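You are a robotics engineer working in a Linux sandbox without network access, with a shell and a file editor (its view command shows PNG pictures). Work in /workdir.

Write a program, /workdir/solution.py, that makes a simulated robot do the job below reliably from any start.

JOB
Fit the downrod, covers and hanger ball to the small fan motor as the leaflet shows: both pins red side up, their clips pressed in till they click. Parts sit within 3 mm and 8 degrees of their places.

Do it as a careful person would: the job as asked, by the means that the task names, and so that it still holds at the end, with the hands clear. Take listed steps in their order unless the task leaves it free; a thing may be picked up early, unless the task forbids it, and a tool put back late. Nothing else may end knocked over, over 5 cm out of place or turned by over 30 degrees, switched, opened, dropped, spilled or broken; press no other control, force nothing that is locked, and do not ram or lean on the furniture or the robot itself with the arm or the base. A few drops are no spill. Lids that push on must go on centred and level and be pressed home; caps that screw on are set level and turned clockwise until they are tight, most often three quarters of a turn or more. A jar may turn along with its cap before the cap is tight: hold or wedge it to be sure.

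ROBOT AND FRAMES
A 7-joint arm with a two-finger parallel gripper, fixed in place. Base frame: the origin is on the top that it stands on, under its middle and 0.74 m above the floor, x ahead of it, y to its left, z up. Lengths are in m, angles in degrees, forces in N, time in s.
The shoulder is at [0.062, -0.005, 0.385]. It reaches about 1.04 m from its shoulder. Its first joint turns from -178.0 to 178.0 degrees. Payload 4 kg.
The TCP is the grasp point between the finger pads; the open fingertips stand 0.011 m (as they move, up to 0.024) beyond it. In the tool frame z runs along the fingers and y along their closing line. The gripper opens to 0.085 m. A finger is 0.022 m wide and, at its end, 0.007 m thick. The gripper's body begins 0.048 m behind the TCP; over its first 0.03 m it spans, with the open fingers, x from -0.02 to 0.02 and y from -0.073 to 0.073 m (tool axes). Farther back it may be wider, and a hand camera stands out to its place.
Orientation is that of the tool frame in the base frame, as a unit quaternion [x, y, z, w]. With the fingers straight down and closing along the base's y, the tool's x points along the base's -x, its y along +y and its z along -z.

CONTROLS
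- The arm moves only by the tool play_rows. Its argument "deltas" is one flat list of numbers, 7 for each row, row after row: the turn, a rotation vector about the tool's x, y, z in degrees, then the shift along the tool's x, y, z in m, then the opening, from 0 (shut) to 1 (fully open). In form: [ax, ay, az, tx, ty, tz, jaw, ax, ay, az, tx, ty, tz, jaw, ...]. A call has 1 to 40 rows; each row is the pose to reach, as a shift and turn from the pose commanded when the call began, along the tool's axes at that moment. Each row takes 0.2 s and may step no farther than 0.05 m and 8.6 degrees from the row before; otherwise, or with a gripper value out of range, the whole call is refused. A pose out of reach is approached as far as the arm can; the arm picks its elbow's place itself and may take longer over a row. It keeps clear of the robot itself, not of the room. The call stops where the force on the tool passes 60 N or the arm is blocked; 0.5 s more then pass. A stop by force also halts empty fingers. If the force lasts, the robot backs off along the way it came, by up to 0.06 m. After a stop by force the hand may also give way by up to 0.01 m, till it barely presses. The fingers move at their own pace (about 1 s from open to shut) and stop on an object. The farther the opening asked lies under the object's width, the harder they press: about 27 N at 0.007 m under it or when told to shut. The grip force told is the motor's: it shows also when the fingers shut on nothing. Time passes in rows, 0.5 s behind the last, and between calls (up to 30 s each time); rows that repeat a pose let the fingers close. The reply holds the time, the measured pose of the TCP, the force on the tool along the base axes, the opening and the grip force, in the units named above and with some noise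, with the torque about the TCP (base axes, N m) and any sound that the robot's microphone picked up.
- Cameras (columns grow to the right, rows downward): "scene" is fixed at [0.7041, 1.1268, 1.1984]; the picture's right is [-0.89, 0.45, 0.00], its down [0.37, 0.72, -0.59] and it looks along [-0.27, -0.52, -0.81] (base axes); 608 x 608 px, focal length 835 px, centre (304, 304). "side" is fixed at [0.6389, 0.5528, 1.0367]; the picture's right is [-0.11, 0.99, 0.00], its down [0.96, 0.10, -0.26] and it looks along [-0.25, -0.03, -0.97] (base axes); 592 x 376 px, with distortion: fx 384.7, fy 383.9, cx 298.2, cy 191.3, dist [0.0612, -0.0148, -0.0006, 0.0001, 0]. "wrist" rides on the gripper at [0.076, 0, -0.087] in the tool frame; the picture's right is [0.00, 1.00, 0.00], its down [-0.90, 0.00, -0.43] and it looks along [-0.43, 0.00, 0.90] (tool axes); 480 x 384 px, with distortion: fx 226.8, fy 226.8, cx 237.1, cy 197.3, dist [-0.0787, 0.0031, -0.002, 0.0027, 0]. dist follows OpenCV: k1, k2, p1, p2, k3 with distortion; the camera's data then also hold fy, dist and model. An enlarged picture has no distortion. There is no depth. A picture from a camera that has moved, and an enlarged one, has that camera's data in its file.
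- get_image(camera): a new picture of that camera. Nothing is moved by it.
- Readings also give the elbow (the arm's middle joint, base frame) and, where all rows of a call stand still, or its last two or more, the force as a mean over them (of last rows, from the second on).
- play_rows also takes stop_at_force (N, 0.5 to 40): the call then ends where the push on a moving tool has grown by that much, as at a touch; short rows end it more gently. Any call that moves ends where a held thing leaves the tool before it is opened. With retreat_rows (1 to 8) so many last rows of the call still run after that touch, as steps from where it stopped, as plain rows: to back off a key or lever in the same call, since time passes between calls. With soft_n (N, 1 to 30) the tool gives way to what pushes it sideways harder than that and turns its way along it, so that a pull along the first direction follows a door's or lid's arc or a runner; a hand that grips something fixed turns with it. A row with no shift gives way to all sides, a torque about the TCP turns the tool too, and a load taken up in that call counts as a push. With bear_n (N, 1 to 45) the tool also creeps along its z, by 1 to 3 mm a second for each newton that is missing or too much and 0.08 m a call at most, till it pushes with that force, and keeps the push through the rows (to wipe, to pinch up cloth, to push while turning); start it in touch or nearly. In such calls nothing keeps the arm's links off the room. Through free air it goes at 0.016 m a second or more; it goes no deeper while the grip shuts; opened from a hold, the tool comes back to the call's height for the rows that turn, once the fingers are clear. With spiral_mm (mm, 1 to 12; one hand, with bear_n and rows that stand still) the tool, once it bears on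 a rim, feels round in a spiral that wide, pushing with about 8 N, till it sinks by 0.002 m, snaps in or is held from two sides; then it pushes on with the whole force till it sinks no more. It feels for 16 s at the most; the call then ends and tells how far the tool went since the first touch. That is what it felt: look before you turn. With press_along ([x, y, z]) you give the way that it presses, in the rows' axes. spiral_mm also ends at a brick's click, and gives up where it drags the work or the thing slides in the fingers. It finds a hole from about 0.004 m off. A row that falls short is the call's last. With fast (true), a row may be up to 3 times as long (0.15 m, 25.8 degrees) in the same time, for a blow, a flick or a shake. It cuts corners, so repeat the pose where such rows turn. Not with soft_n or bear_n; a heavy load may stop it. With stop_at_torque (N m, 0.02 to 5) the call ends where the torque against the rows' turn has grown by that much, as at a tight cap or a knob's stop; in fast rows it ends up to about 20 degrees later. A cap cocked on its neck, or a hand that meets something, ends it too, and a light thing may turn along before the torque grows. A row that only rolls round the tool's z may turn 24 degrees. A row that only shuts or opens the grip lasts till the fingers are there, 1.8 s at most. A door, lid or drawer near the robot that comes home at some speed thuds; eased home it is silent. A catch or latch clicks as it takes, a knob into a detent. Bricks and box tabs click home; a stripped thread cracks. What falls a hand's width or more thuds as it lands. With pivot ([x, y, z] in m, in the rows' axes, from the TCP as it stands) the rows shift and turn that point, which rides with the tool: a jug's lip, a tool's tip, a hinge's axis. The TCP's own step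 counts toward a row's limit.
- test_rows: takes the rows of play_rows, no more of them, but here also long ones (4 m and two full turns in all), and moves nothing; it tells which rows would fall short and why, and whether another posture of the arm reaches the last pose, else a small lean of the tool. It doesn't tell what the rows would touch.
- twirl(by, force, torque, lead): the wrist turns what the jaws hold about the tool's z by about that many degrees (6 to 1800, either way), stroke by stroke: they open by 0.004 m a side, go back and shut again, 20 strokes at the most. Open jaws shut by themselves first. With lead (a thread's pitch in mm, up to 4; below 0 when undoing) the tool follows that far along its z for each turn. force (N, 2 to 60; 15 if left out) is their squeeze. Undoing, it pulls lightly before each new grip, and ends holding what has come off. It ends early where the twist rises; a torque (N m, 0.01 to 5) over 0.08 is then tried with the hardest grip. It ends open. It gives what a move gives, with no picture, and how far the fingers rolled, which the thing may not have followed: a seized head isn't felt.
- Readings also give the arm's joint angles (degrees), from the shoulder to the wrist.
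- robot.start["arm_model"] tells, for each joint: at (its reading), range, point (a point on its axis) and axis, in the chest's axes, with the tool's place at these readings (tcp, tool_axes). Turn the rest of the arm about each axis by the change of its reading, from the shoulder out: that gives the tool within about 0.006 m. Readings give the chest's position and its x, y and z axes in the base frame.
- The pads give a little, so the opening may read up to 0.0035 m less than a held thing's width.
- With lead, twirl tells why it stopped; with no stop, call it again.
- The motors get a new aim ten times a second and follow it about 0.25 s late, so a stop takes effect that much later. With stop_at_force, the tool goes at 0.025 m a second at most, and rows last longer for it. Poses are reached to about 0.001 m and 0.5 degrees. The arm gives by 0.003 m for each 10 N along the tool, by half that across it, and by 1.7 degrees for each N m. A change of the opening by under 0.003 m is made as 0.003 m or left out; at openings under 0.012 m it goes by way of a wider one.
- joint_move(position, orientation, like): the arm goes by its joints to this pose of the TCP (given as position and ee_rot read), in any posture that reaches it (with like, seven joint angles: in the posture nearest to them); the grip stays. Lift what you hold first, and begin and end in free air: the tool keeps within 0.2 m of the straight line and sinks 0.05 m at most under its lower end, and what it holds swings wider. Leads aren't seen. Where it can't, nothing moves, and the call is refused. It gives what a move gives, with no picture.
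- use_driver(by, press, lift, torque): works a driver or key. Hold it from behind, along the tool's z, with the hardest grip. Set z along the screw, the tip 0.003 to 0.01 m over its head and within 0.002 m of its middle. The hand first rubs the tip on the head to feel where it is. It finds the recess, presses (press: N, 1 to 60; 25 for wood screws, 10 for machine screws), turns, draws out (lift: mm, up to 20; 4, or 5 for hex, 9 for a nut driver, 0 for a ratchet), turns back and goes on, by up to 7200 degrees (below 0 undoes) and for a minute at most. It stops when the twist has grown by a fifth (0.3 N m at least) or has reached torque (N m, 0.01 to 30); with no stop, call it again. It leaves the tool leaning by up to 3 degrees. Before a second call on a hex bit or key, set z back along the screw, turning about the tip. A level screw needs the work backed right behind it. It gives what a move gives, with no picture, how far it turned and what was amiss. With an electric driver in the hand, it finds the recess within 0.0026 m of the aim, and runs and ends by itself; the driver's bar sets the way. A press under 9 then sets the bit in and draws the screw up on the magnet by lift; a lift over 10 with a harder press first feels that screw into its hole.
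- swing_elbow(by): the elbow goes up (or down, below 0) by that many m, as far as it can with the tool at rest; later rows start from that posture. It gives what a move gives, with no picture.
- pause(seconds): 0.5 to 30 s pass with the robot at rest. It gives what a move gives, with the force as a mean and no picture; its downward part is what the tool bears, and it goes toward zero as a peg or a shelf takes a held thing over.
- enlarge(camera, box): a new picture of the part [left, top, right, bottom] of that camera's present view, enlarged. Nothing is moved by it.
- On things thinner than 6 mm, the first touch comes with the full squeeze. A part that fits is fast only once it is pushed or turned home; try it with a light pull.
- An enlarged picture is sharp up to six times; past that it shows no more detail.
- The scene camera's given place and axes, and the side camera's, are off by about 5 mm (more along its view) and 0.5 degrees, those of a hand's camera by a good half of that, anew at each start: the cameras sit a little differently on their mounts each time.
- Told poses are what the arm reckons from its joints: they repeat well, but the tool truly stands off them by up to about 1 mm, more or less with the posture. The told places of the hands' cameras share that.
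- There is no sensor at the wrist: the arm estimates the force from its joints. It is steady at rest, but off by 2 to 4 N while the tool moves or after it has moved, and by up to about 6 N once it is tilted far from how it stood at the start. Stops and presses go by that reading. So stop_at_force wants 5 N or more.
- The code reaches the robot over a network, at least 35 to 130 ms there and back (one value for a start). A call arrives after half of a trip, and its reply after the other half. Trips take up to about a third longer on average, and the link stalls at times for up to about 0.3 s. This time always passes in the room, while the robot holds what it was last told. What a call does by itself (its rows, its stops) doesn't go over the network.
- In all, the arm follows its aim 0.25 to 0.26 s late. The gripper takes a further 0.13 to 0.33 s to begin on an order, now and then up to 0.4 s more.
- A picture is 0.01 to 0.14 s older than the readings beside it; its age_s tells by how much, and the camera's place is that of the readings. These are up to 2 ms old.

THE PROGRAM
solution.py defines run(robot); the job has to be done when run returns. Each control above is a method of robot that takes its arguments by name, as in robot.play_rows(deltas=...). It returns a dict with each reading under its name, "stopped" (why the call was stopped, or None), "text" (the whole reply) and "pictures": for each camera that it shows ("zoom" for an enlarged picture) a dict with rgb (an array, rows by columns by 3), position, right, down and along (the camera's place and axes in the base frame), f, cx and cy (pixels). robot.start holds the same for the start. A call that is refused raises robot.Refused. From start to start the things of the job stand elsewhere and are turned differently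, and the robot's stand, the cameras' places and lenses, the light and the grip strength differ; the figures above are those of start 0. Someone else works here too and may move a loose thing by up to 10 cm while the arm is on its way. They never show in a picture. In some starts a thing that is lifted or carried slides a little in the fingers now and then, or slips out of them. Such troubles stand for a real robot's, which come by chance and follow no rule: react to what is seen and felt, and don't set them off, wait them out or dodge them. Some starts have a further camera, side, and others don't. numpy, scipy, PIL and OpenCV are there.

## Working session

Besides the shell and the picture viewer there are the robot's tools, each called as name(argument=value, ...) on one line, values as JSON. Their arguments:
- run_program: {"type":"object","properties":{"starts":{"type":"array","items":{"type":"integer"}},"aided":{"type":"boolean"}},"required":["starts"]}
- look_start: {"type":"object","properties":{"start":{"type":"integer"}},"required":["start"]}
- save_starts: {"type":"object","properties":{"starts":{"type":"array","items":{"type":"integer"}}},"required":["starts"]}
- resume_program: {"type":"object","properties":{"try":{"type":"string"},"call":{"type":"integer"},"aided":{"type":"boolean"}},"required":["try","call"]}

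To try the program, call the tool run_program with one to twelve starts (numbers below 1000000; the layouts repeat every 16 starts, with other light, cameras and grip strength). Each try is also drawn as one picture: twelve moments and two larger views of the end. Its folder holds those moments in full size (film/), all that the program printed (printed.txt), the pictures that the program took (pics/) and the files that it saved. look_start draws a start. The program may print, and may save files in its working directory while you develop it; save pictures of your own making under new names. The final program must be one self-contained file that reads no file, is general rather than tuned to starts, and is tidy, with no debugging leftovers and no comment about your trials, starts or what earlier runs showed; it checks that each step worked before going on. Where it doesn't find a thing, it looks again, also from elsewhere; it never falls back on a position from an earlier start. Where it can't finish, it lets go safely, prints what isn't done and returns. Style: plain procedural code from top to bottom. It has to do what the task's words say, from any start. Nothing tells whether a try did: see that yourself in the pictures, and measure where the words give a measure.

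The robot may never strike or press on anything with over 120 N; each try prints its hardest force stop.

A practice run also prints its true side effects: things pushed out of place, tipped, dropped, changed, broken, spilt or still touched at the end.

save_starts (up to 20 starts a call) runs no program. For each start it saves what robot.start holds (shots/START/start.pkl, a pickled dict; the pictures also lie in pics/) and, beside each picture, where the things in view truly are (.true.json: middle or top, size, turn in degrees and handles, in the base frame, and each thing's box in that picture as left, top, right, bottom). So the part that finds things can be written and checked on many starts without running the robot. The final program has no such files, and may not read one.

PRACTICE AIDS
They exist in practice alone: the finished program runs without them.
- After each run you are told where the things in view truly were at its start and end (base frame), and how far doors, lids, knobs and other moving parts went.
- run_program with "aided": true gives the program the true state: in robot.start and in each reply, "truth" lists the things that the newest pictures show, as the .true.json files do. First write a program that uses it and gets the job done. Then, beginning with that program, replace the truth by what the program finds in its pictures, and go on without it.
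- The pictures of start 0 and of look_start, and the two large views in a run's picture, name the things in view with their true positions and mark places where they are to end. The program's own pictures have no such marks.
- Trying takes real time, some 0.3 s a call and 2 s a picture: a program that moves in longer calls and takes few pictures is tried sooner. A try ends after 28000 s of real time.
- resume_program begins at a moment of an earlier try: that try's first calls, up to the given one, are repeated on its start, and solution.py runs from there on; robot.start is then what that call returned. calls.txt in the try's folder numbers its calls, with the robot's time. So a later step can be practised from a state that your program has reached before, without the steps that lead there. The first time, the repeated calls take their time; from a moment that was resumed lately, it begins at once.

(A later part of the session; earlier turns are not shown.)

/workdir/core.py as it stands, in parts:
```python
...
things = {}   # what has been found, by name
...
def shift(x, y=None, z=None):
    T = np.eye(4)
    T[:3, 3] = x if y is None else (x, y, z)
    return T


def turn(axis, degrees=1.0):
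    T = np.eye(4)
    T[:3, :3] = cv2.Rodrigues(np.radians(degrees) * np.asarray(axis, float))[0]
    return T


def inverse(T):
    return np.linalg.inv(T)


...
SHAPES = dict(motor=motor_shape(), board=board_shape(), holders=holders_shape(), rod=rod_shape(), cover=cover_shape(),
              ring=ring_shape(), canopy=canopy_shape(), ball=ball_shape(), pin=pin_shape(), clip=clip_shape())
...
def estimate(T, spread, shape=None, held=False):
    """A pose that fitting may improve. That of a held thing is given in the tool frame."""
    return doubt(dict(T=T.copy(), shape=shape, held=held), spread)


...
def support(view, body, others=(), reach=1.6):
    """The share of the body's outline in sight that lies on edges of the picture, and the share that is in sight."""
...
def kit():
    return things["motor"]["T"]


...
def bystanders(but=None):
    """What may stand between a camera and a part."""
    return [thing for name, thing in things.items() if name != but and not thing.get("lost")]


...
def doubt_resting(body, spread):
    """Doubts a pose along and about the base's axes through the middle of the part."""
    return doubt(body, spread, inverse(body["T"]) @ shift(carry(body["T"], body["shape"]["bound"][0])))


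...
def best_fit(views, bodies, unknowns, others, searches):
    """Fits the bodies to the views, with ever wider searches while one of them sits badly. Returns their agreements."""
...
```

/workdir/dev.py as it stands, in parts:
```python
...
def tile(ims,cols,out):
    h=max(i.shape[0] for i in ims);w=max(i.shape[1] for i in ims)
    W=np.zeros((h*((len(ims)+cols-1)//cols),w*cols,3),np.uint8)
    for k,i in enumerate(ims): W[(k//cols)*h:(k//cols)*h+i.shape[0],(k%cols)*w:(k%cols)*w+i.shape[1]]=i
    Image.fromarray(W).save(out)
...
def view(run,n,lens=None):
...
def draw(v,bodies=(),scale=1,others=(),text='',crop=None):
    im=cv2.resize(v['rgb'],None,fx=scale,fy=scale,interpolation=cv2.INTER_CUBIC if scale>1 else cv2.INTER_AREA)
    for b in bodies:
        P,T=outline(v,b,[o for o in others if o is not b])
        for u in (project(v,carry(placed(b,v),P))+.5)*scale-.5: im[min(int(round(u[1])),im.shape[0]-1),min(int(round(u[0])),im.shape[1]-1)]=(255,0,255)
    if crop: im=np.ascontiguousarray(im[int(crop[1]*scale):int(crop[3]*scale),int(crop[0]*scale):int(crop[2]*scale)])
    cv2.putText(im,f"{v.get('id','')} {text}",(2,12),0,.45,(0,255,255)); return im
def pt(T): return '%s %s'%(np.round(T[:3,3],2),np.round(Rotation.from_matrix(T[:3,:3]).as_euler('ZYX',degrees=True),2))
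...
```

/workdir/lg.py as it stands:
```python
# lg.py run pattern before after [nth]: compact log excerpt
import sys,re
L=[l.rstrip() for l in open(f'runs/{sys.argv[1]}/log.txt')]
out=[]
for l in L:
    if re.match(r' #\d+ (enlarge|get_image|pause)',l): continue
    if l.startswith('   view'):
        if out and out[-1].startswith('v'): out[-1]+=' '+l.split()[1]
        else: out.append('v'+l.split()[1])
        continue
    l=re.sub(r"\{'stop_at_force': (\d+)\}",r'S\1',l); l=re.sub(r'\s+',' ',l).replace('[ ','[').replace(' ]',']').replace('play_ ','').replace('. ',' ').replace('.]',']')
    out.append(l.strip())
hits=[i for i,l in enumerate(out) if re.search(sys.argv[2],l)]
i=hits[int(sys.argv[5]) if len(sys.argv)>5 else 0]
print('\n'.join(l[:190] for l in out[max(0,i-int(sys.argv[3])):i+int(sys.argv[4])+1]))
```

```bash
cd /workdir && grep -n "heard" runs/015_start*/log.txt | cut -c1-230; python3 lg.py 015_start101 "slipped" 12 34 | cut -c1-220
```

```text
runs/015_start101/log.txt:201: #106 play_  t 142.6 [244.5 105.5 159.7] [ -12.    -6.5 -178.6] F [1.9 0.8 1.1] w 4.4 STOP row 4: the held thing left the tool; th {'heard': 'thud'} 
runs/015_start102/log.txt:407: #208 play_  t 275.6 [-16.3  25.2 141.4] [-94.8 -33.4 178.8] F [-0.9  3.  12. ] w 1.2  {'heard': 'snap'} 
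runs/015_start103/log.txt:600: #302 play_  t 453.8 [-18.9  28.  139.9] [-89.3 -38.5 179.9] F [-2.1  3.5  8.9] w 1.1  {'heard': 'snap'} 
runs/015_start104/log.txt:440: #223 play_  t 324.6 [-17.2  30.3 137.9] [  92.7   32.  -179.6] F [-1.   8.9 17. ] w 1.0  {'heard': 'snap'} 
runs/015_start109/log.txt:356: #182 play_  t 257.9 [-16.4  31.2 137. ] [ 87.6  34.  178.8] F [-2.   7.9 11.6] w 1.2  {'heard': 'snap'} 
runs/015_start96/log.txt:473: #235 play_  t 316.7 [-22.9  29.  141.4] [  89.4   34.8 -179.9] F [-4.6  4.8 12.5] w 1.7  {'heard': 'snap'} 
runs/015_start97/log.txt:400: #204 play_  t 271.0 [-18.1  26.9 142. ] [ -88.7  -28.6 -179.9] F [-2.1  2.9 15.2] w 1.6  {'heard': 'snap'} 
runs/015_start98/log.txt:370: #189 play_  t 250.4 [-20.7  26.6 138.3] [  90.9   24.1 -178.9] F [-0.   3.7  8.3] w 1.5  {'heard': 'snap'} 
runs/015_start99/log.txt:437: #223 play_  t 318.5 [-19.7  26.2 141.9] [-88.2 -30.8 179.2] F [0.2 1.5 6.1] w 1.1  {'heard': 'snap'} 
v45 46
OBSERVE ok ['lower pin'] [] [0.86] [[0.84, 1.0], [0.89, 0.26]] drift [0.3 0.8 0.6] [-0 -0 -0]
lower pin change [-0.1 -0.2 -0.1] [-0.1 0 1.4] now [237.7 107.4 16.2] [-12.3 -6.2 1.7]
#100 S8 t 135.2 [244.8 105.3 38.9] [-12 -6.5 -178.6] F [2.5 0.2 2.2] w 24.0
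#101 t 136.5 [245.2 105.2 40.1] [-12 -6.5 -178.6] F [1.3 -0.8 1.4] w 12.0
>> lift lower pin
#102 t 139.5 [245.2 105 84.7] [-12 -6.6 -178.5] F [1.3 -0.4 -1.7] w 12.0
v47 48
OBSERVE ok ['lower pin'] [] [0.81] [[0.85, 1.0], [0.71, 0.12]] drift [0.4 1 0.8] [-0 -0 -0]
lower pin change [-1.4 -0.1 -1.2] [-0.8 0.1 0.5] now [237.9 106.9 60.2] [-12.8 -6.4 2]
>> lay_down lower pin
#106 t 142.6 [244.5 105.5 159.7] [-12 -6.5 -178.6] F [1.9 0.8 1.1] w 4.4 STOP row 4: the held thing left the tool; th {'heard': 'thud'}
TROUBLE the lower pin slipped out of the fingers
>> free_hand
#107 t 144.7 [244.7 105.7 210.3] [-12 -6.5 -178.6] F [1 1.1 -0.8] w 4.4
>> search
#108 joint t 146.4 [169.5 122.2 354.7] [-11.5 -10.1 179.8] F [2.3 -1.3 -1.4] w 4.4 [33 32 0 73 0 65 0]
v49 50 51
RECOGNISE lower pin True q 0.77 tint 0.83 [268.1 105.7 16] [179.6 -5.7 -178.9] [61 60 77 39 45 69 59 47 42 51 54 36 35 41 45 35]
PLAN lower pin cpu 0 None
PLAN lower pin cpu 0 None
PLAN lower pin cpu 5 ('[20.9 0 -20.1] [-180 25 0]', 'cost 6', 'place [67.7 -150.1 16.1] [-140.4 -5.7 -178.9]')
>> pick lower pin
#116 t 164.1 [169.5 122.4 354.1] [-11.5 -10 179.8] F [2.4 -1.5 -1] w 24.4
#117 joint t 167.1 [248.8 106.2 82.7] [0.2 -19.4 178.7] F [4 -2.5 1.9] w 24.4 [30 57 -3 82 -2 22 15]
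v52 53
OBSERVE ok ['lower pin'] [] [0.87] [[0.87, 0.87], [0.87, 0.96]] drift [0.1 0.6 0.6] [0 -0 -0]
lower pin change [0.4 0.6 -0.3] [-0.1 -0.1 0.2] now [267.7 106.3 16.4] [179.7 -5.6 -178.7]
#121 S8 t 171.2 [248.3 107.5 53.5] [0.2 -19.4 178.7] F [2.4 -0.4 1.7] w 24.4
v54 55
OBSERVE ok ['lower pin'] [] [0.88] [[0.91, 0.88], [0.85, 0.88]] drift [0.1 1 0.8] [0 -0 -0]
lower pin change [-0.2 -0.4 0.1] [0.2 -0.2 0.1] now [267.9 105.9 16.2] [179.5 -5.4 -178.6]
#125 S8 t 175.5 [247.3 107.4 37.2] [0.2 -19.4 178.7] F [2.6 1.1 1.7] w 24.4
#126 t 176.8 [247.6 107.4 37.7] [0.2 -19.4 178.7] F [3 0.3 1.5] w 12.0
>> lift lower pin
#127 t 179.8 [247.8 106.9 82.9] [0.2 -19.4 178.7] F [1.4 0 -0.4] w 12.0
v56 57
OBSERVE ok ['lower pin'] [] [0.8] [[0.8, 0.9], [0.8, 0.8]] drift [0.2 1.3 1] [0 -0 -0]
lower pin change [1 0.1 0.8] [0.2 0.1 -0.3] now [268.1 105.8 61.1] [179.4 -5.7 -179.1]
>> lay_down lower pin
#131 t 183.1 [248.2 107 159.4] [0.2 -19.4 178.7] F [0.7 -0.7 -2] w 12.0
#132 joint t 188.4 [53.1 -162.1 159.4] [40.4 -19.4 178.4] F [4.2 0.6 1.1] w 12.0 [-7 53 -1 73 -23 55 105]
#133 t 190.0 [52.8 -162 61.7] [40.4 -19.4 178.4] F [2.8 -0.3 2.1] w 12.0
v58 59
OBSERVE ok ['lower pin'] [] [0.85] [[0.79, 0.9], [0.9, 0.79]] drift [-0.5 0.3 -0.1] [0 -0 0]
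lower pin change [0 -0.1 1.4] [0 -0.2 -0.1] now [67.9 -150.2 39.4] [-140.4 -5.5 -178.9]
#137 S6 t 193.0 [52.6 -162 44.8] [40.6 -19.4 178.4] F [2.1 -0.1 2.1] w 12.0
```

```bash
cd /workdir && python3 lg.py 015_start103 "slipped" 9 8 | cut -c1-220; echo; python3 lg.py 015_start103 "slipped" 9 8 1| cut -c1-220; grep -n "PLAN\|DONE\|TROUBLE\|RECOGNISE.*True" runs/015_start103/log.txt | cut -c1-200
```

```text
#148 S8 t 222.9 [192.2 -104.1 38.3] [58.1 5.9 168.1] F [0.3 1.3 0.1] w 24.0
#149 t 224.3 [192.5 -104.1 38.7] [58.1 5.8 168] F [0.5 0.7 0.6] w 12.1
>> lift lower pin
#150 t 227.2 [192.4 -104 84.7] [58.1 5.8 168] F [0.3 1.4 -0.7] w 12.1
v67 68
OBSERVE ok ['lower pin'] [] [0.75] [[0.83, 1.0], [0.65, 0.25]] drift [-1 0.2 -0.1] [0 -0 -0]
lower pin change [0.4 0 -0.2] [0 -1 2.3] now [200.7 -99.9 60.9] [-122.1 -6.9 14.3]
>> lay_down lower pin
#154 t 230.7 [192.8 -104.6 161.3] [58.2 5.8 167.7] F [1.7 0.7 -0.3] w 4.4 STOP row 4: the held thing left the tool; th
TROUBLE the lower pin slipped out of the fingers
>> free_hand
#155 t 232.8 [192.6 -104.2 211.8] [58.2 5.8 167.8] F [0.3 1.1 -1.5] w 4.4
>> search
#156 joint t 237.8 [163.3 -64.8 353.6] [-25.3 -10 179.9] F [0.4 1.4 -1.5] w 4.4 [64 46 1 48 0 76 0]
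v69 70 71
RECOGNISE lower pin True q 0.81 tint 0.83 [224.7 -119.1 16.1] [-117.6 -4.9 90.1] [47 81 59 80]
PLAN lower pin cpu 0 None
PLAN lower pin cpu 1 None

lower pin change [0.9 -0.8 -0.3] [0.5 0.6 0.3] now [69.5 -153.5 16.9] [-128.9 -7.1 0.4]
#193 S8 t 302.3 [59.2 -166.2 52.9] [-129.1 17.8 -179.7] F [1.2 -0.3 0.6] w 24.0
v82 83
OBSERVE ok ['lower pin'] [] [0.91] [[0.88, 1.0], [0.94, 0.72]] drift [-0.3 -0.5 -0.1] [0 -0 0]
lower pin change [0.5 0 -1.2] [-0.1 0.8 -0.3] now [69.2 -154 15.8] [-129.1 -6.3 0]
#197 S8 t 306.9 [58.3 -167.3 36.3] [-129.2 18.8 179.9] F [0.1 2.4 0.2] w 24.0
#198 t 308.2 [58.2 -167.6 36.6] [-129.2 18.8 179.9] F [0.2 1.5 0.2] w 12.1
>> lift lower pin
#199 t 309.6 [58.2 -167.7 54.8] [-129.2 18.8 180] F [1.4 0.1 0.4] w 4.0 STOP row 5: the held thing left the tool; th
TROUBLE the lower pin slipped out of the fingers
>> free_hand
#200 t 311.7 [58.4 -167.6 105.1] [-129.2 18.8 179.9] F [0.7 -0.2 -2.2] w 4.0
>> search
#201 joint t 316.2 [36.8 -113.4 354.4] [-34.8 -10 180] F [0.2 0.6 -1] w 4.0 [54 32 -2 73 1 65 0]
v84 85 86
RECOGNISE lower pin True q 0.81 tint 0.95 [69.1 -154.9 17.7] [-128.7 -7.3 -0.3] [81 63 72 52]
PLAN lower pin cpu 2 ('[20.9 0 16.8] [0 25 180]', 'cost -6', 'direct')
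>> pick lower pin
49:RECOGNISE cover True q 0.86 tint 0.95 [ 327.5 -180.1    6.6] [-89.6   9.4  -4.3] [42 86 34]
54:RECOGNISE rod True q 0.98 tint 1.0 [175.2  64.5  10.2] [27.2 -0.1  0.2] 
59:RECOGNISE ball True q 0.86 tint 0.95 [274.9  55.5   9.3] [-29.9   0.1   0.2] 
64:RECOGNISE ring True q 0.88 tint 1.0 [ -98.8 -198.1    7.3] [-89.7  14.4   0.3] [88 88 31]
69:RECOGNISE lower pin True q 0.83 tint 0.95 [ 201.  -101.    17.4] [-122.2   -6.5   -1. ] [83 67 75 54]
74:RECOGNISE upper pin True q 0.87 tint 0.91 [133.    8.5  16.4] [164.   -5.5   0.8] [87 65 74 48]
86:RECOGNISE canopy True q 0.93 tint 1.0 [-343.1  -35.5    8.8] [-89.7   0.1  -0.1] [93 44 52]
88:PLAN rod cpu 2 ('[  0.    0.  148.5] [  0.   0. 180.]', 'cost 0', 'direct')
201:TROUBLE the rod does not slide home
206:PLAN rod cpu 2 ('[  0.    0.  148.5] [  0.   0. 180.]', 'cost 0', 'direct')
253:DONE rod [0.  0.5 0.1] [ 0.3 -0.3 91. ] [0.  0.1 0.1]
255:PLAN lower pin cpu 1 None
256:PLAN lower pin cpu 1 None
257:PLAN lower pin cpu 8 ('[15.6 -0.  26.4] [180. -10. 180.]', 'cost 14', 'place [  93.7 -132.    15.9] [30.3 -7.4 -0. ]')
269:PLAN lower pin cpu 1 None
270:PLAN lower pin cpu 1 None
271:PLAN lower pin cpu 7 ('[11.5 -0.  23.2] [180.   0. 180.]', 'cost 36', 'place [  64.4 -142.8   16. ] [-169.7   -7.4    0. ]')
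302:TROUBLE the lower pin slipped out of the fingers
317:RECOGNISE lower pin True q 0.81 tint 0.83 [ 224.7 -119.1   16.1] [-117.6   -4.9   90.1] [47 81 59 80]
318:PLAN lower pin cpu 0 None
319:PLAN lower pin cpu 1 None
320:PLAN lower pin cpu 1 None
321:PLAN lower pin cpu 8 ('[ 1.  -0.  21.3] [180.  12. 180.]', 'cost -9', 'place [  69.9 -152.2   16. ] [-129.7   -7.4    0. ]')
367:PLAN lower pin cpu 2 ('[20.9  0.  18.5] [  0.  25. 180.]', 'cost 0', 'direct')
389:TROUBLE the lower pin slipped out of the fingers
404:RECOGNISE lower pin True q 0.81 tint 0.95 [  69.1 -154.9   17.7] [-128.7   -7.3   -0.3] [81 63 72 52]
405:PLAN lower pin cpu 2 ('[20.9  0.  16.8] [  0.  25. 180.]', 'cost -6', 'direct')
416:PLAN lower pin cpu 1 ('[20.9  0.  20.1] [  0.  25. 180.]', 'cost 6', 'direct')
497:DONE lower pin [1.1 0.5 1.2] [ 17.1  -0.  106.5] [-0.  -0.2 -1.2]
499:PLAN lower clip cpu 6 ('[ 0.  26.7 44.7] [-90. -40. 180.]', 'cost 20', 'direct')
623:DONE lower clip [-0.2  0.8  1.1] [-19.   -0.9  96.5] [-0.3 -0.5 -1.9]
625:PLAN cover cpu 6 ('[-3.7 -6.4 88.6] [ 60. -42. 180.]', 'cost 0', 'direct')
708:DONE cover [-0.5  0.5  0.4] [ 0.2  0.4 81.1] [-0.1 -0.   0. ]
710:PLAN ring cpu 6 ('[-5.1 -2.9 23.2] [ 30. -44. 180.]', 'cost 0', 'direct')
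809:DONE ring [0.1 0.6 0.1] [  1.   -0.3 143.4] [-0.3  0.1  0. ]
811:PLAN canopy cpu 7 ('[53.1 30.7 61.9] [-60.   0. 164.]', 'cost 0', 'direct')
932:TROUBLE the canopy does not slide home
937:PLAN canopy cpu 4 ('[-15.9  59.3  61.9] [ 15.   0. 164.]', 'cost 0', 'direct')
991:DONE canopy [0.8 1.2 0.3] [  4.   -0.4 154.1] [ 0.2 -0.3  0.5]
993:PLAN ball cpu 7 ('[-2.7  0.  53.5] [  0. -12. 180.]', 'cost 12', 'direct')
1075:DONE ball [0.4 0.9 0.5] [  3.6   0.3 194.8] [-1.2  2.   0.3]
1077:PLAN upper pin cpu 0 None
1078:PLAN upper pin cpu 1 None
1079:PLAN upper pin cpu 0 None
1080:PLAN upper pin cpu 1 None
1081:TROUBLE there is no way to take the upper pin
```

```bash
cd /workdir && python3 lg.py 015_start101 "did not close" 32 12 | cut -c1-220; python3 lg.py 015_start104 "did not close" 16 18 | cut -c1-220
```

```text
OBSERVE ok ['lower pin'] [] [0.8] [[0.8, 0.9], [0.8, 0.8]] drift [0.2 1.3 1] [0 -0 -0]
lower pin change [1 0.1 0.8] [0.2 0.1 -0.3] now [268.1 105.8 61.1] [179.4 -5.7 -179.1]
>> lay_down lower pin
#131 t 183.1 [248.2 107 159.4] [0.2 -19.4 178.7] F [0.7 -0.7 -2] w 12.0
#132 joint t 188.4 [53.1 -162.1 159.4] [40.4 -19.4 178.4] F [4.2 0.6 1.1] w 12.0 [-7 53 -1 73 -23 55 105]
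#133 t 190.0 [52.8 -162 61.7] [40.4 -19.4 178.4] F [2.8 -0.3 2.1] w 12.0
v58 59
OBSERVE ok ['lower pin'] [] [0.85] [[0.79, 0.9], [0.9, 0.79]] drift [-0.5 0.3 -0.1] [0 -0 0]
lower pin change [0 -0.1 1.4] [0 -0.2 -0.1] now [67.9 -150.2 39.4] [-140.4 -5.5 -178.9]
#137 S6 t 193.0 [52.6 -162 44.8] [40.6 -19.4 178.4] F [2.1 -0.1 2.1] w 12.0
#138 S6 t 194.8 [53.5 -161.3 38.6] [40.3 -19 178.6] F [2.2 -0.5 1.5] w 12.0
>> let_go lower pin
#139 t 195.9 [53.2 -161.3 38.2] [40.3 -19 178.6] F [2.9 -1.5 2.7] w 24.0
#140 t 198.1 [53.4 -161.7 88.9] [40.3 -19 178.6] F [3.5 -0.4 -2.7] w 24.0
PLAN lower pin cpu 0 None
PLAN lower pin cpu 0 None
PLAN lower pin cpu 2 ('[-26.1 -0 -29] [180 -35 0]', 'cost 58', 'place [80 -140 20] [-112.5 90 -167.8]')
>> pick lower pin
#141 t 201.4 [53 -161.6 88.5] [40.3 -19 178.6] F [3.2 -0.5 -2.2] w 20.0
#142 t 203.3 [52.7 -161.1 160.3] [40.4 -18.9 178.6] F [2.8 -0.7 0.2] w 20.0
#143 joint t 206.9 [90.7 -131.4 159.9] [38.9 40.9 179] F [-0.3 -1.1 0.9] w 20.0 [25 71 2 42 33 89 53]
#144 t 208.3 [90.3 -131.4 87.7] [38.6 40.8 178.6] F [0.3 0.1 1.6] w 20.0
v60 61
OBSERVE ok ['lower pin'] [] [0.9] [[0.89, 0.9], [0.91, 0.96]] drift [-0.4 -0.1 -0.1] [0 -0 0]
lower pin change [-0 -0.2 0.4] [-0.4 0.8 1.2] now [68.2 -150.4 15.6] [-140.1 -6.6 -177.9]
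#148 S8 t 212.6 [89 -131.8 55.8] [38.5 41.5 177.8] F [0.6 -0.1 2.4] w 20.0
v62 63
OBSERVE ok ['lower pin'] [] [0.79] [[0.77, 0.95], [0.81, 0.41]] drift [-0.3 0.1 0.1] [-0 -0 0]
lower pin change [0.2 0.2 -0.1] [0.1 -0 -1.7] now [68 -150.4 15.7] [-140.1 -6.6 -179.6]
#152 S8 t 216.7 [90.4 -131.6 42.3] [39.4 41.5 179.1] F [-0.1 -0.2 2.8] w 20.0
#153 t 218.1 [89.6 -131.3 42.2] [39.3 41.5 179.1] F [1.6 -1.1 3.8] w 0.0
#154 t 219.2 [89.4 -131.1 41] [39.4 41.5 179.1] F [-0.2 1.2 0.6] w 20.0
TROUBLE the fingers did not close on the lower pin
>> free_hand
#155 t 221.4 [89.9 -131.2 92.1] [39.4 41.4 179] F [-0.1 0.3 2.2] w 20.0
PLAN lower pin cpu 0 None
PLAN lower pin cpu 0 None
PLAN lower pin cpu 2 ('[-26.1 -0 -29] [180 -35 0]', 'cost 58', 'place [80 -140 20] [-112.5 90 -167.8]')
>> pick lower pin
#156 joint t 224.5 [90.2 -131.3 87] [39.3 41.5 179.1] F [1.8 1.4 3.5] w 20.0 [25 78 3 41 33 85 50]
v64 65
OBSERVE ok ['lower pin'] [] [0.88] [[0.86, 0.95], [0.91, 0.96]] drift [-0.3 0.1 0.3] [-0 -0 -0]
lower pin change [-0.4 0.1 -0] [-0.1 -0.4 -0.9] now [68.2 -150.1 15.7] [-140.1 -6.2 179.5]
#160 S8 t 228.8 [89.9 -131.9 56.2] [40.5 41.1 -179.1] F [-0.3 -0.4 2.9] w 20.0
v66 67
PLAN lower pin cpu 2 None
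PLAN lower pin cpu 4 ('[15.6 -0 26.4] [180 -10 180]', 'cost 92', 'place [66.7 -154.4 16] [-65 -7.4 -0]')
>> pick lower pin
#94 t 134.0 [2.3 -0.1 288.6] [0.7 -0.2 -179.7] F [-0.6 -0.1 0.7] w 24.5
#95 joint t 137.8 [331.1 -148.1 160.1] [59.2 -1.6 153.7] F [0.8 1.5 -0.2] w 24.5 [22 74 -1 28 4 52 80]
#96 t 139.2 [330.9 -148.1 84.9] [59 -1.7 153.7] F [3 1.3 0.3] w 24.5
v47 48
OBSERVE ok ['lower pin'] [] [0.81] [[0.77, 1.0], [0.85, 1.0]] drift [0.3 -0.2 0.2] [-0 0 0]
lower pin change [1.1 -0.2 0.6] [-1.5 -0.6 -0.6] now [347.1 -145.6 16] [-126.8 -8 0.2]
#100 S8 t 143.4 [330.4 -147.6 55.9] [58 -0.8 154.2] F [2.9 0.9 1.6] w 24.5
v49 50
OBSERVE ok ['lower pin'] [] [0.86] [[0.79, 1.0], [0.94, 0.46]] drift [0.3 -0.3 0.5] [-0 0 -0]
lower pin change [-0.1 -0.2 0.2] [-1.2 0.6 -1.4] now [347 -145.3 16.1] [-128 -7.4 -0.9]
#104 S8 t 147.7 [331.6 -148 42.3] [55.9 -1.3 155.1] F [1.5 1.1 -0.2] w 24.5
#105 t 148.9 [331.1 -148.4 42.6] [56.1 -1.5 155] F [-0.1 0.6 0.9] w 4.9
#106 t 150.1 [331 -148.3 41.5] [56.1 -1.5 155] F [0.6 0 -0.6] w 23.4
TROUBLE the fingers did not close on the lower pin
>> free_hand
#107 t 152.2 [331.2 -148.3 92.8] [56 -1.5 154.9] F [0.8 3.5 0.7] w 23.4
PLAN lower pin cpu 1 None
PLAN lower pin cpu 1 None
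PLAN lower pin cpu 4 ('[15.6 -0 24.9] [180 -10 180]', 'cost 86', 'place [66.7 -154.4 16] [-65 -7.4 -0]')
>> pick lower pin
#108 joint t 159.0 [330.9 -149.1 86.2] [55.9 -1.5 154.8] F [2.5 1.6 0.3] w 23.4 [23 81 0 25 5 50 76]
v51 52
OBSERVE ok ['lower pin'] [] [0.62] [[0.56, 1.0], [0.67, 1.0]] drift [-0.2 -0.4 -0] [-0 -0 0]
lower pin change [-2.9 3.9 0.6] [2 1 2.4] now [351.9 -145.4 16.2] [-126 -6.4 1.2]
#112 S8 t 163.9 [335.4 -148.5 54.7] [58.5 -2.6 153.2] F [1.2 1.5 2] w 23.4
v53 54
OBSERVE ok ['lower pin'] [] [0.76] [[0.57, 1.0], [0.95, 0.44]] drift [-0.2 -0.3 0.1] [-0 -0 0]
lower pin change [-0 -0.1 0.3] [0.9 -0.5 1.1] now [351.8 -145.3 16.5] [-125.1 -6.9 2.2]
#116 S8 t 168.2 [335.9 -148.9 40.4] [59.6 -2 152.3] F [1.6 0.4 1.2] w 23.4
#117 t 169.3 [335.7 -148.5 40.6] [59.6 -1.7 151.9] F [2.5 2.2 0.1] w 12.3
>> lift lower pin
#118 t 172.5 [335.4 -148.5 85.6] [59.6 -1.7 151.9] F [2 2.8 -0.7] w 12.3
```

```bash
cd /workdir && python3 lg.py 015_start103 ">> bring_in rod" 0 62 | cut -c1-200
```

```text
>> bring_in rod
#66 t 84.1 [175 67 309.4] [25.3 0.1 -179.9] F [0.6 0.5 -2.7] w 20.5
#67 joint t 86.6 [0 -0.2 309.9] [0.1 0.4 179.9] F [1.7 0.1 -2.6] w 20.5 [64 30 1 85 0 66 27]
#68 t 87.6 [0 0 283.3] [0.1 0.3 180] F [0.5 1 -1.8] w 20.5
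v33 34
OBSERVE ok ['rod'] ['motor'] [0.78, 0.92] [[0.73, 0.62], [0.83, 0.7]] drift [-1.2 -0.1 0.2] [0 -0 -0]
rod change [0.3 0.1 -0.4] [-0.2 -0.3 0.1] now [-1 -1.1 134.5] [-0.1 -0.2 0] misfit [43.5 1.4 0.2]
#72 S8 t 90.2 [1.2 1.3 277.2] [0.2 0.4 179.9] F [0.9 0.3 -1.8] w 20.5
v35 36
OBSERVE ok ['rod'] ['motor'] [0.79, 0.92] [[0.72, 0.63], [0.87, 0.71]] drift [-1.3 -0.2 0.2] [0 -0 -0]
rod change [-0 -0 -0.2] [0.1 -0 -0] now [0.3 0.3 128.3] [-0 -0.2 -0.1] misfit [37.3 0.4 0.2]
#76 S8 t 92.7 [1.2 1.1 275.4] [0.2 0.4 179.9] F [-0.1 0.6 -1.4] w 20.5
v37 38
OBSERVE ok ['rod'] ['motor'] [0.8, 0.91] [[0.75, 0.62], [0.85, 0.7]] drift [-1.2 -0.3 0.2] [0 -0 -0]
rod change [-0 0 0.4] [-0.1 0.1 0] now [0.3 0.3 126.4] [-0.1 -0.2 -0.1] misfit [35.4 0.4 0.2]
#80 S8 t 95.1 [2.1 0.4 274.6] [0.1 0.8 -179.8] F [0.1 1 -1.8] w 20.5
>> slide_home rod
#81 S7 t 99.5 [1.9 0.6 253.9] [0.2 0.6 -179.8] F [1.3 1.3 0.2] w 20.5 STOP row 19: the force on the tool changed b
v39 40
OBSERVE ok ['rod'] ['motor'] [0.83, 0.93] [[0.79, 0.57], [0.87, 0.65]] drift [-1.4 -0.2 0.2] [0 -0 -0.1]
rod change [-0.3 -0 -0.7] [-0 0.1 -0] now [-0.4 0.1 104] [-0.1 0.2 0.3] misfit [13 0.4 0.4]
#85 S15 t 102.3 [1.2 -0.1 257.3] [0.2 0.6 -179.8] F [0.6 1.5 -1.6] w 20.5
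v41 42
OBSERVE ok ['rod'] ['motor'] [0.81, 0.92] [[0.79, 0.58], [0.83, 0.66]] drift [-1.1 -0.1 0.2] [0 0 -0.1]
rod change [0.4 0 0.6] [0 -0.2 0] now [-0.7 -0.1 107.6] [-0.1 0.2 0.3] misfit [16.6 0.7 0.3]
#89 S8 t 104.7 [2 1 255.1] [0.2 0.7 179.6] F [1.4 0.4 -2.1] w 20.5
#90 S10 t 106.6 [2.5 1 253.6] [0.2 0.7 179.6] F [1.7 0 0.2] w 20.5 STOP row 6: the force on the tool changed by
v43 44
OBSERVE ok ['rod'] ['motor'] [0.81, 0.92] [[0.79, 0.56], [0.84, 0.64]] drift [-1.1 -0.1 0.1] [0 0 -0.1]
rod change [-0.8 0.1 -0.3] [-0.1 0.4 0.1] now [-0.1 -0.6 104.3] [-0.2 0.4 -0.4] misfit [13.3 0.6 0.6]
>> feel_for_hole rod
#94 {'bear_n': 10, 'spiral_mm': 3, 'press_along': [0.012703422496618232, -0.007179369077537625, 0.9998935341907766]} t 125.4 [4.6 1.9 252.5] [-0.6 0.4 179.7] F [0.4 1.4 5.9] w 20.5 {'the too
#95 S13 t 127.4 [4.8 1.1 252] [0.4 0.6 179.7] F [-0.1 0.9 -2.4] w 20.5 STOP row 7: the force on the tool changed by
v45 46
OBSERVE ok ['rod'] ['motor'] [0.84, 0.92] [[0.81, 0.54], [0.86, 0.63]] drift [-1.2 -0.3 0.1] [0 0 -0.1]
rod change [-2.7 0.2 1.1] [0.3 1.1 0.1] now [0.1 0.2 104.3] [0.3 1.3 -0.1] misfit [13.3 0.2 1.3]
#99 S15 t 130.1 [4.7 1.2 255] [0.4 0.4 179.8] F [0.1 0.5 -2.8] w 20.5
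v47 48
OBSERVE ok ['rod'] ['motor'] [0.8, 0.91] [[0.75, 0.58], [0.84, 0.66]] drift [-1.3 -0.3 0] [0 0 -0.1]
rod change [-0.2 -0 0.9] [0 0.1 -0] now [0.1 0.2 108.1] [0.3 1.3 -0.2] misfit [17.1 0.2 1.3]
#103 S8 t 132.7 [0.9 0.7 254.1] [-0 -0.8 179.8] F [-0.3 -0.1 -1.8] w 20.5
#104 S16 t 135.2 [2.2 0.6 251.7] [0.1 -0.9 179.8] F [0.1 0 -0.8] w 20.5 STOP row 9: the force on the tool changed by
v49 50
OBSERVE ok ['rod'] ['motor'] [0.83, 0.91] [[0.78, 0.59], [0.87, 0.63]] drift [-1.5 -0.1 0.1] [0 0 -0.1]
rod change [-0.3 -0.1 -0.2] [-0.1 0.1 -0.1] now [-0.5 -0.3 104.1] [-0.2 0.1 -0.1] misfit [13.1 0.5 0.2]
>> feel_for_hole rod
#108 {'bear_n': 10, 'spiral_mm': 3, 'press_along': [-0.015575547016847702, -0.004324595370191968, 0.9998693415691925]} t 154.0 [0.9 2.6 250.6] [-0.9 -0.8 179.5] F [0.5 -0.6 6] w 20.9 {'the t
TROUBLE the rod does not slide home
>> free_hand
>> let_go rod
#109 t 155.6 [0.7 2.6 250.6] [-0.7 -0.8 179.5] F [1.2 1 -0.4] w 40.0
#110 t 157.7 [0.4 3.7 296.1] [0.1 -0.6 179.7] F [1.3 0.8 0.1] w 40.0
PLAN rod cpu 2 ('[0 0 148.5] [0 0 180]', 'cost 0', 'direct')
>> pick rod
#111 joint t 161.0 [-0 2.8 296.9] [-0.9 0.1 179.6] F [1.7 0.6 -0.2] w 40.0 [61 30 -3 87 2 63 24]
v51 52
OBSERVE ok ['rod'] [] [0.89] [[0.8, 0.84], [0.98, 0.82]] drift [-0.3 1 -1.6] [0 0 0]
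rod change [3.5 -2.9 -5.6] [0.2 -0.1 0.4] now [2.1 -1.1 97.4] [-0.8 0.2 0.1] misfit [6.4 2.4 0.9]
#115 S8 t 166.0 [1.7 0.8 258.7] [-0.9 0.5 179.8] F [0.5 1 0.8] w 40.0
v53 54
OBSERVE ok ['rod'] [] [0.93] [[0.9, 0.83], [0.96, 0.7]] drift [-0.2 1.2 -2.8] [0 0 0]
rod change [-0.7 -0.5 -3.1] [0.1 -0.2 -0] now [1.4 -1.6 94.3] [-0.8 -0 0] misfit [3.3 2.1 0.8]
#119 S8 t 170.8 [1.1 0.1 239.9] [-0.9 0.2 -179.7] F [0.4 0.2 0.1] w 40.0
```

```bash
cd /workdir && python3 lg.py 015_start103 ">> bring_in canopy" 0 75 | grep -v "^rod change\|^cover change" | cut -c1-200
```

```text
>> bring_in canopy
#414 t 646.2 [-311.4 -89.4 340.6] [-149.6 0.1 163.8] F [0.9 0.2 -2.3] w 2.9
#415 joint t 651.4 [-1.3 60 339.6] [-0.2 -0.2 164.9] F [0.1 1.1 -0.5] w 2.0 [79 23 -1 93 17 63 3]
#416 t 652.4 [-1.7 60 316.1] [-0.2 -0.2 164.9] F [-0.3 1.2 -0] w 2.0
v167 168
OBSERVE ok ['canopy', 'cover', 'rod'] [] [0.84, 0.8, 0.93] [[0.8, 0.62], [0.87, 0.76]] drift [-0.4 -0.5 0.2] [-0 -0 0]
canopy change [-0.4 -1 -1.2] [-0 -0 -0.7] now [-0.1 -2.2 253.9] [-0.3 0.1 -0.6] misfit [100.5 2 0.5]
#420 S8 t 655.3 [-1.5 60.8 311] [0.3 -0.5 165.4] F [-0.4 1.1 -0.7] w 2.0
v169 170
OBSERVE ok ['canopy', 'cover', 'rod'] [] [0.88, 0.8, 0.94] [[0.87, 0.61], [0.88, 0.75]] drift [-0.5 -0.6 0.1] [-0 -0.1 0.1]
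canopy change [0.1 0.1 0] [0 -0 -0] now [0.6 -0.4 247.3] [0.2 -0.2 -0.1] misfit [93.8 0.1 0.2]
#424 S8 t 662.4 [-1.5 61.2 240.9] [-0.2 -0.5 165.5] F [0.7 1 -1.6] w 2.0
v171 172
OBSERVE ok ['canopy', 'cover', 'rod'] [] [0.83, 0.81, 0.93] [[0.75, 0.57], [0.91, 0.67]] drift [-0.3 -1.4 -0.5] [-0 -0.1 -0]
canopy change [-0.3 -0.7 -0.2] [-0 -0.1 0.4] now [-0.1 0 177.9] [-0.3 -0.3 0.3] misfit [24.4 0.1 0.2]
#428 S8 t 665.1 [-1.4 61.3 235.9] [0.3 -0.2 165.2] F [0.5 0.3 -1] w 2.0
v173 174
OBSERVE ok ['canopy', 'cover', 'rod'] [] [0.83, 0.76, 0.92] [[0.76, 0.57], [0.9, 0.68]] drift [-0.3 -1.6 -0.6] [-0 -0.1 -0.1]
canopy change [0 -0.1 -0] [-0 -0 0] now [0.1 0.1 172.5] [0.2 0.1 0] misfit [19 0.3 0.3]
#432 S8 t 667.7 [-1.6 61.3 235.7] [-0.1 -0.5 165] F [0.3 -0.7 -0.6] w 2.0
>> slide_home canopy
#433 S7 t 671.3 [-1.5 61.9 217] [-0.3 -0.5 165] F [0.7 1.2 4.5] w 2.0
v175 176
OBSERVE ok ['canopy', 'cover', 'rod'] [] [0.79, 0.83, 0.89] [[0.71, 0.5], [0.87, 0.62]] drift [-0.1 -1.6 -0.4] [-0.1 -0.2 -0.2]
canopy change [-0 -0.6 0.7] [0 -0.1 -0.7] now [-0.1 -0.3 154.9] [-0.3 -0.3 -1.1] misfit [1.6 0.5 1.2]
#437 S10 t 674.2 [-1.2 62.8 216.1] [-0.4 -0.5 164.6] F [-0.3 2.9 10.4] w 2.0
v177 178
OBSERVE ok ['canopy', 'cover', 'rod'] [] [0.8, 0.83, 0.89] [[0.74, 0.5], [0.86, 0.64]] drift [-0.1 -1.9 -0.6] [-0.1 -0.3 -0.2]
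canopy change [-0 -1 1] [-0 0 -1.1] now [0.2 -0.8 155.4] [-0.4 -0.3 -2.5] misfit [2.2 0.9 2.6]
>> feel_for_hole canopy
#441 {'bear_n': 10, 'spiral_mm': 3, 'press_along': [-0.008199520200201193, -0.2544514046197446, 0.9670508193038693]} t 692.8 [-1.1 61.9 215.1] [4.2 -1.3 163.8] F [-1.8 2.4 6.9] w 2.4 {'the t
#442 S13 t 694.0 [-1.2 62.3 214.6] [4.2 -1.5 163.6] F [-4.3 4.6 12.6] w 2.4
v179 180
OBSERVE ok ['canopy', 'cover', 'rod'] [] [0.8, 0.84, 0.87] [[0.84, 0.52], [0.75, 0.65]] drift [-1 -2.4 0.5] [-0 -0.2 -0.2]
canopy change [-2 0.1 2.5] [-0 1.2 -1.2] now [3 -1.3 156.2] [3.9 -0.1 -4.7] misfit [3.1 1.4 4.7]
#446 S16 t 698.1 [-0.6 63.4 213.1] [3.8 -1.4 163.5] F [-5.6 7.4 19.3] w 2.9
v181 182
OBSERVE ok ['canopy', 'cover', 'rod'] [] [0.82, 0.82, 0.89] [[0.8, 0.53], [0.85, 0.67]] drift [-0.8 -1.9 0.6] [-0 -0.2 -0.3]
canopy change [-0.7 -1.8 1.7] [-0 1 -1.7] now [3.4 -2.6 157] [3.6 0.8 -6.7] misfit [4.2 1.4 6.7]
>> feel_for_hole canopy
#450 {'bear_n': 10, 'spiral_mm': 3, 'press_along': [-0.02154998132412032, -0.279671921897098, 0.9598537558863928]} t 716.7 [-0.4 64.7 214.7] [6.8 -1 163.7] F [-1.4 -0.6 5.5] w 2.4 {'the tool
TROUBLE the canopy does not slide home
>> free_hand
>> let_go canopy
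#451 t 718.7 [-0.6 64.5 215.5] [6.6 -1 163.4] F [-0.5 1.3 -0.1] w 20.0
#452 t 720.8 [-0.7 65.2 262.4] [6.1 -1.3 164.1] F [-0.1 0.8 0.3] w 20.0
PLAN canopy cpu 4 ('[-15.9 59.3 61.9] [15 0 164]', 'cost 0', 'direct')
>> pick canopy
#453 joint t 725.9 [-15.3 63.4 258.9] [21.7 3.1 158.1] F [-0.1 1.3 -0] w 20.0 [83 25 -1 110 32 42 5]
v183 184
OBSERVE ok ['canopy'] [] [0.59] [[0.44, 0.58], [0.48, 0.71]] drift [0.8 -0.1 -1.3] [-0 0 -0]
canopy change [-1.7 -0.6 -2.4] [-0 -0.8 2.1] now [4.6 -1.9 156.1] [21.6 2.3 -3.8] misfit [3.3 2.6 4.4]
#457 S8 t 730.6 [-18.6 59.5 228] [21.6 2.3 160.4] F [0.7 0.3 -0.3] w 20.0
v185 186
OBSERVE ok ['canopy'] [] [0.71] [[0.59, 0.55], [0.67, 0.61]] drift [0.2 0.3 -1.9] [-0 0 -0]
canopy change [1.1 1.4 -1.1] [-0 -1.4 2.2] now [5.1 -0.2 154.9] [21.6 0.9 -1.6] misfit [2 3.7 1.8]
#461 S8 t 735.3 [-17.7 59.1 212.7] [21.5 1.1 162.4] F [-0.7 0.3 0.9] w 20.0
#462 t 736.6 [-17.8 58.9 212.8] [21.5 1.1 162.4] F [-0.4 -0.4 1.4] w 5.3
#463 t 738.0 [-17.8 59 212.8] [21.5 1.1 162.4] F [-0.5 -0.4 1.5] w 5.3
v187 188
```

```bash
cd /workdir && python3 lg.py 015_start99 "no clear way" 8 10 | cut -c1-220; echo ======; python3 lg.py 015_start108 ">> search" 0 60 | cut -c1-200 | grep -v "^v"; echo =====; python3 lg.py 015_start96 ">> slide_home lower pin" 0 14 | cut -c1-200;  python3 lg.py 015_start96 ">> slide_home lower pin" 0 24 1 | cut -c1-200
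```

```text
ring change [0.1 0.3 -0.1] [-0 -0 0.5] now [1.5 1 143.7] [-2.2 -0.1 0.9] misfit [0.4 0.5 0.9]
cover change [0.1 0.2 -0.2] [0 0 -0] now [1.1 0.6 81.3] [-2 0 -0.1] misfit [-0.5 1 0.1]
rod change [0 -0 0] [0.1 0 -0] now [0.4 -0.1 90.8] [-1.9 0 -0.2] misfit [-0.2 0.4 2]
DONE ring [0.4 0.5 0.9] [1.5 1 143.7] [-2.2 -0.1 0.9]
==== checkpoint ring call 319
PLAN canopy cpu 5 ('[59.3 15.9 61.9] [-75 -0 164]', 'cost 0', 'direct')
>> pick canopy
#320 t 487.0 [-2.7 5.7 215.3] [-62.4 -44.4 -179.7] F [0.3 -0.1 -0.9] w 20.7
TROUBLE the arm found no clear way
>> free_hand
#321 t 493.0 [-23.1 45 238.4] [-62.4 -44.4 -179.7] F [0.1 -0.8 -0.1] w 19.6
PLAN canopy cpu 6 ('[-15.9 59.3 61.9] [15 0 164]', 'cost 0', 'direct')
>> pick canopy
TROUBLE the arm found no clear way
>> free_hand
#322 t 506.0 [-23.8 45.4 287.9] [-62.4 -44.4 -179.7] F [0 0 0.1] w 19.6
PLAN canopy cpu 7 ('[-15.9 59.3 61.9] [15 0 164]', 'cost 0', 'direct')
>> pick canopy
TROUBLE the arm found no clear way
======
>> search
#25 joint t 39.0 [223.1 -48.7 338.1] [175 0.1 -180] F [1.3 0.3 -0.6] w 85.1 [36 4 -4 116 0 60 0]
RECOGNISE cover True q 0.82 tint 0.97 [128.6 -168.1 7.9] [135.1 0.1 -0.1] [82 35 40]
RECOGNISE rod True q 0.96 tint 1.0 [174.7 65.3 8.2] [25.2 0.1 0]
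RECOGNISE ball False q 0.54 tint 0.75 [273.2 55.6 9] [150.1 -0 0]
RECOGNISE ring True q 0.93 tint 1.0 [14.8 -195.2 7.5] [136.2 -11 -11.2] [41 93 33]
RECOGNISE lower pin True q 0.69 tint 0.93 [210.2 122.2 14.8] [101.8 -13.5 -1.7] [65 46 52 51 69 51 50 50 54 47 58 54 51 51 50 53]
RECOGNISE upper pin False q 0.40 tint 0.83 [212.7 85.1 15.9] [-84.9 -6.5 90] [33 40 40 39]
#43 joint t 59.4 [-177.8 -50.8 353.8] [178.2 -10 179.9] F [0.9 0.6 -0.6] w 85.1 [42 52 -1 36 1 82 0]
RECOGNISE canopy True q 0.95 tint 1.0 [-194.2 59.7 8.2] [135.1 -0.1 0]
RECOGNISE upper pin True q 0.88 tint 0.96 [-40 -137.1 15.4] [-3.8 -6 -0.3] [88 60 74 60]
#53 joint t 72.0 [52.2 -124 354.6] [-174.2 -10.1 -179.7] F [0.5 0.5 0.3] w 85.1 [48 18 -4 96 1 56 -1]
#59 joint t 78.3 [272.1 -172.4 311.9] [-158.5 9.8 179.8] F [-0.1 -0.5 0.6] w 85.1 [63 9 -4 117 1 64 -1]
RECOGNISE ball False q 0.52 tint 0.75 [274.2 55 9] [150.1 -0 0]
#67 joint t 86.3 [-218 -138.8 359.6] [-175.1 -19.8 -179.8] F [-0 0.4 1] w 85.1 [49 49 -1 42 1 69 0]
#73 joint t 93.8 [199.5 42.8 354.3] [159.9 -10.1 -179.9] F [0.8 0 1.6] w 85.1 [28 1 4 117 0 52 1]
RECOGNISE ball False q 0.54 tint 0.75 [273.6 55.9 9] [150.1 -0 0]
#81 joint t 101.7 [-98.6 50.1 353.6] [168.3 -10 179.9] F [1.3 1.6 -0.1] w 85.1 [32 39 -2 60 1 70 -1]
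TROUBLE not found: ball
END real 300
=====
>> slide_home lower pin
#129 S7 t 174.5 [69.1 -0.1 127.1] [-0.1 17 179.7] F [0.1 -0.1 -1.2] w 12.0 STOP row 14: the force on the tool changed b
v59 60
OBSERVE ok ['lower pin', 'rod'] ['motor'] [0.77, 0.94, 0.76] [[0.77, 0.79], [0.0, 0.0]] drift [0.4 0.6 -0.7] [0 -0 -0]
lower pin change [-0.9 0 -0.7] [-0.2 -1 0.1] now [46.6 0 106.6] [0 -1.3 0.3] misfit [30.6 0.4 1.3]
rod change [0 -0 -0] [0.2 0.3 0.2] now [-0.1 0.4 90.3] [0.6 0.4 0.3] misfit [-0.7 0.4 0.7]
#133 S15 t 177.5 [71.9 0.3 126.9] [-0.1 17 179.7] F [-1.6 -0.8 -0.3] w 12.0
v61 62
OBSERVE ok ['lower pin', 'rod'] ['motor'] [0.81, 0.97, 0.77] [[0.81, 0.84], [0.0, 0.0]] drift [0.7 0.7 -0.7] [0 -0 -0]
lower pin change [-1 -0.1 -0.5] [0.3 0.5 -0.4] now [49.5 0.2 105.9] [0.3 -0.8 -0.1] misfit [33.5 1.2 0.9]
rod change [0 0 -0] [0.1 -0 -0] now [-0.1 0.4 90.3] [0.7 0.3 0.3] misfit [-0.7 0.4 0.8]
#137 S8 t 180.1 [71.7 -0.6 126.6] [-0.6 18.1 179.7] F [-0.8 0.5 -1.4] w 12.0
#138 S10 t 182.2 [69.3 -0.1 128.4] [-0.3 17.6 179.7] F [-1 0.6 -0] w 12.0 STOP row 7: the force on the tool changed by
v63 64
OBSERVE ok ['lower pin', 'rod'] ['motor'] [0.85, 0.94, 0.78] [[0.85, 0.8], [0.0, 0.0]] drift [0.9 0.6 -0.5] [0 -0 -0]
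>> slide_home lower pin
#170 S7 t 226.2 [35.3 0.7 122.5] [1 25 -178.6] F [0 -0.1 0.4] w 12.0
v77 78
OBSERVE ok ['lower pin', 'rod'] ['motor'] [0.84, 0.88, 0.77] [[0.84, 0.6], [0.0, 0.0]] drift [3.5 1 -1.5] [0.1 0 -0.1]
lower pin change [0.5 0.1 0.4] [-0.6 1 0.6] now [19.2 0.3 106.6] [-0.8 0.9 0.5] misfit [3.2 0.5 1.3]
rod change [-0.1 -0.5 0.1] [-1.6 -0.3 0.1] now [-0.1 0.1 90.3] [-0.6 -0.4 0.2] misfit [-0.7 0.2 0.7]
#174 S10 t 228.8 [32.5 0.6 122.8] [1 25 -178.6] F [-0.2 1.2 -0.9] w 12.0
v79 80
OBSERVE ok ['lower pin', 'rod'] ['motor'] [0.8, 0.8, 0.78] [[0.8, 0.48], [0.0, 0.0]] drift [3.8 0.8 -1.8] [0.1 -0 -0.1]
lower pin change [-3.4 0.3 -2.1] [0.7 -1.6 0.7] now [13.4 0.3 105.3] [-0.2 -0.8 1.2] misfit [-2.6 1.7 1.5]
rod change [-0.1 -0.2 0] [0.7 -0.9 -0.1] now [-0.2 -0.1 90.4] [0.1 -1.2 0.1] misfit [-0.6 0.2 1.2]
>> let_go lower pin
#178 t 231.7 [32.6 0.5 122.6] [1.1 25.2 -178.5] F [-0.2 0.2 -0.1] w 24.0
#179 t 233.8 [32.5 0.5 173.3] [0.9 25.2 -178.6] F [-1.4 -0.1 -0.5] w 24.0
v81 82
OBSERVE ok ['lower pin', 'rod'] ['motor'] [0.82, 0.95, 0.8] [[0.75, 0.63], [0.89, 0.64]] drift [4.1 0.9 -1.8] [0.1 -0 -0.1]
lower pin change [1.8 0.1 -0.3] [-0.3 1 -1.3] now [15.1 0.4 105] [-0.5 0.2 -0.1] misfit [-0.9 2 0.6]
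rod change [0 -0 0] [0.3 0.2 -0] now [-0.2 -0.1 90.4] [0.3 -1 0] misfit [-0.6 0.2 1.1]
DONE lower pin [-0.9 2 0.6] [15.1 0.4 105] [-0.5 0.2 -0.1]
==== checkpoint lower pin call 182
PLAN lower clip cpu 7 ('[-0 24.8 48] [90 32 180]', 'cost 20', 'direct')
>> pick lower clip
#183 t 245.1 [31.9 0.7 309.8] [0.9 15.2 -179.2] F [-0.3 0.2 0.5] w 24.0
#184 joint t 251.2 [-185.8 -111.2 309.9] [-179.9 24.7 179.9] F [0.3 1.3 -0.6] w 24.0 [42 18 19 111 -40 48 -88]
#185 t 253.6 [-186 -110.9 108.7] [-179.9 24.9 179.8] F [-0.8 0.1 1.1] w 24.0
```

```bash
cd /workdir && grep -n -B8 "RECOGNISE ball" runs/015_start108/log.txt | grep view | tr '\n' ' '; cat > t/b1.py <<'E'
from dev import *
import sys
run='015_start108'
ims=[]
for a in map(int,sys.argv[1:]):
    vs=[view(run,a),view(run,a+1)]; vs[1]['drift']=vs[0]['drift']
    things.clear()
    for k,(T,h) in vs[0]['things'].items(): things[k]=estimate(T,[1]*6,SHAPES[k.split()[-1]],h)
    b=doubt_resting(dict(T=kit()@shift(275,55,9)@turn(Z,150),shape=SHAPES['ball'],held=False),[3,3,2,1.5,1.5,8])
    print(best_fit(vs,[b],[b,vs[0]['drift']],bystanders('ball'),(0,6)),[support(v,b) for v in vs],pt(inverse(kit())@b['T']),[v['grain'] for v in vs])
    ims+=[draw(v,[b],scale=480/v['rgb'].shape[1]) for v in vs]
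tile(ims,4,'v/a.png')
E
```

```text
51-   view 14 wrist 53-   view 15 scene 56-   view 16 wrist 58-   view 17 scene 105-   view 30 wrist 107-   view 31 wrist 109-   view 32 scene 124-   view 34 wrist 126-   view 35 wrist 128-   view 36 scene 
```

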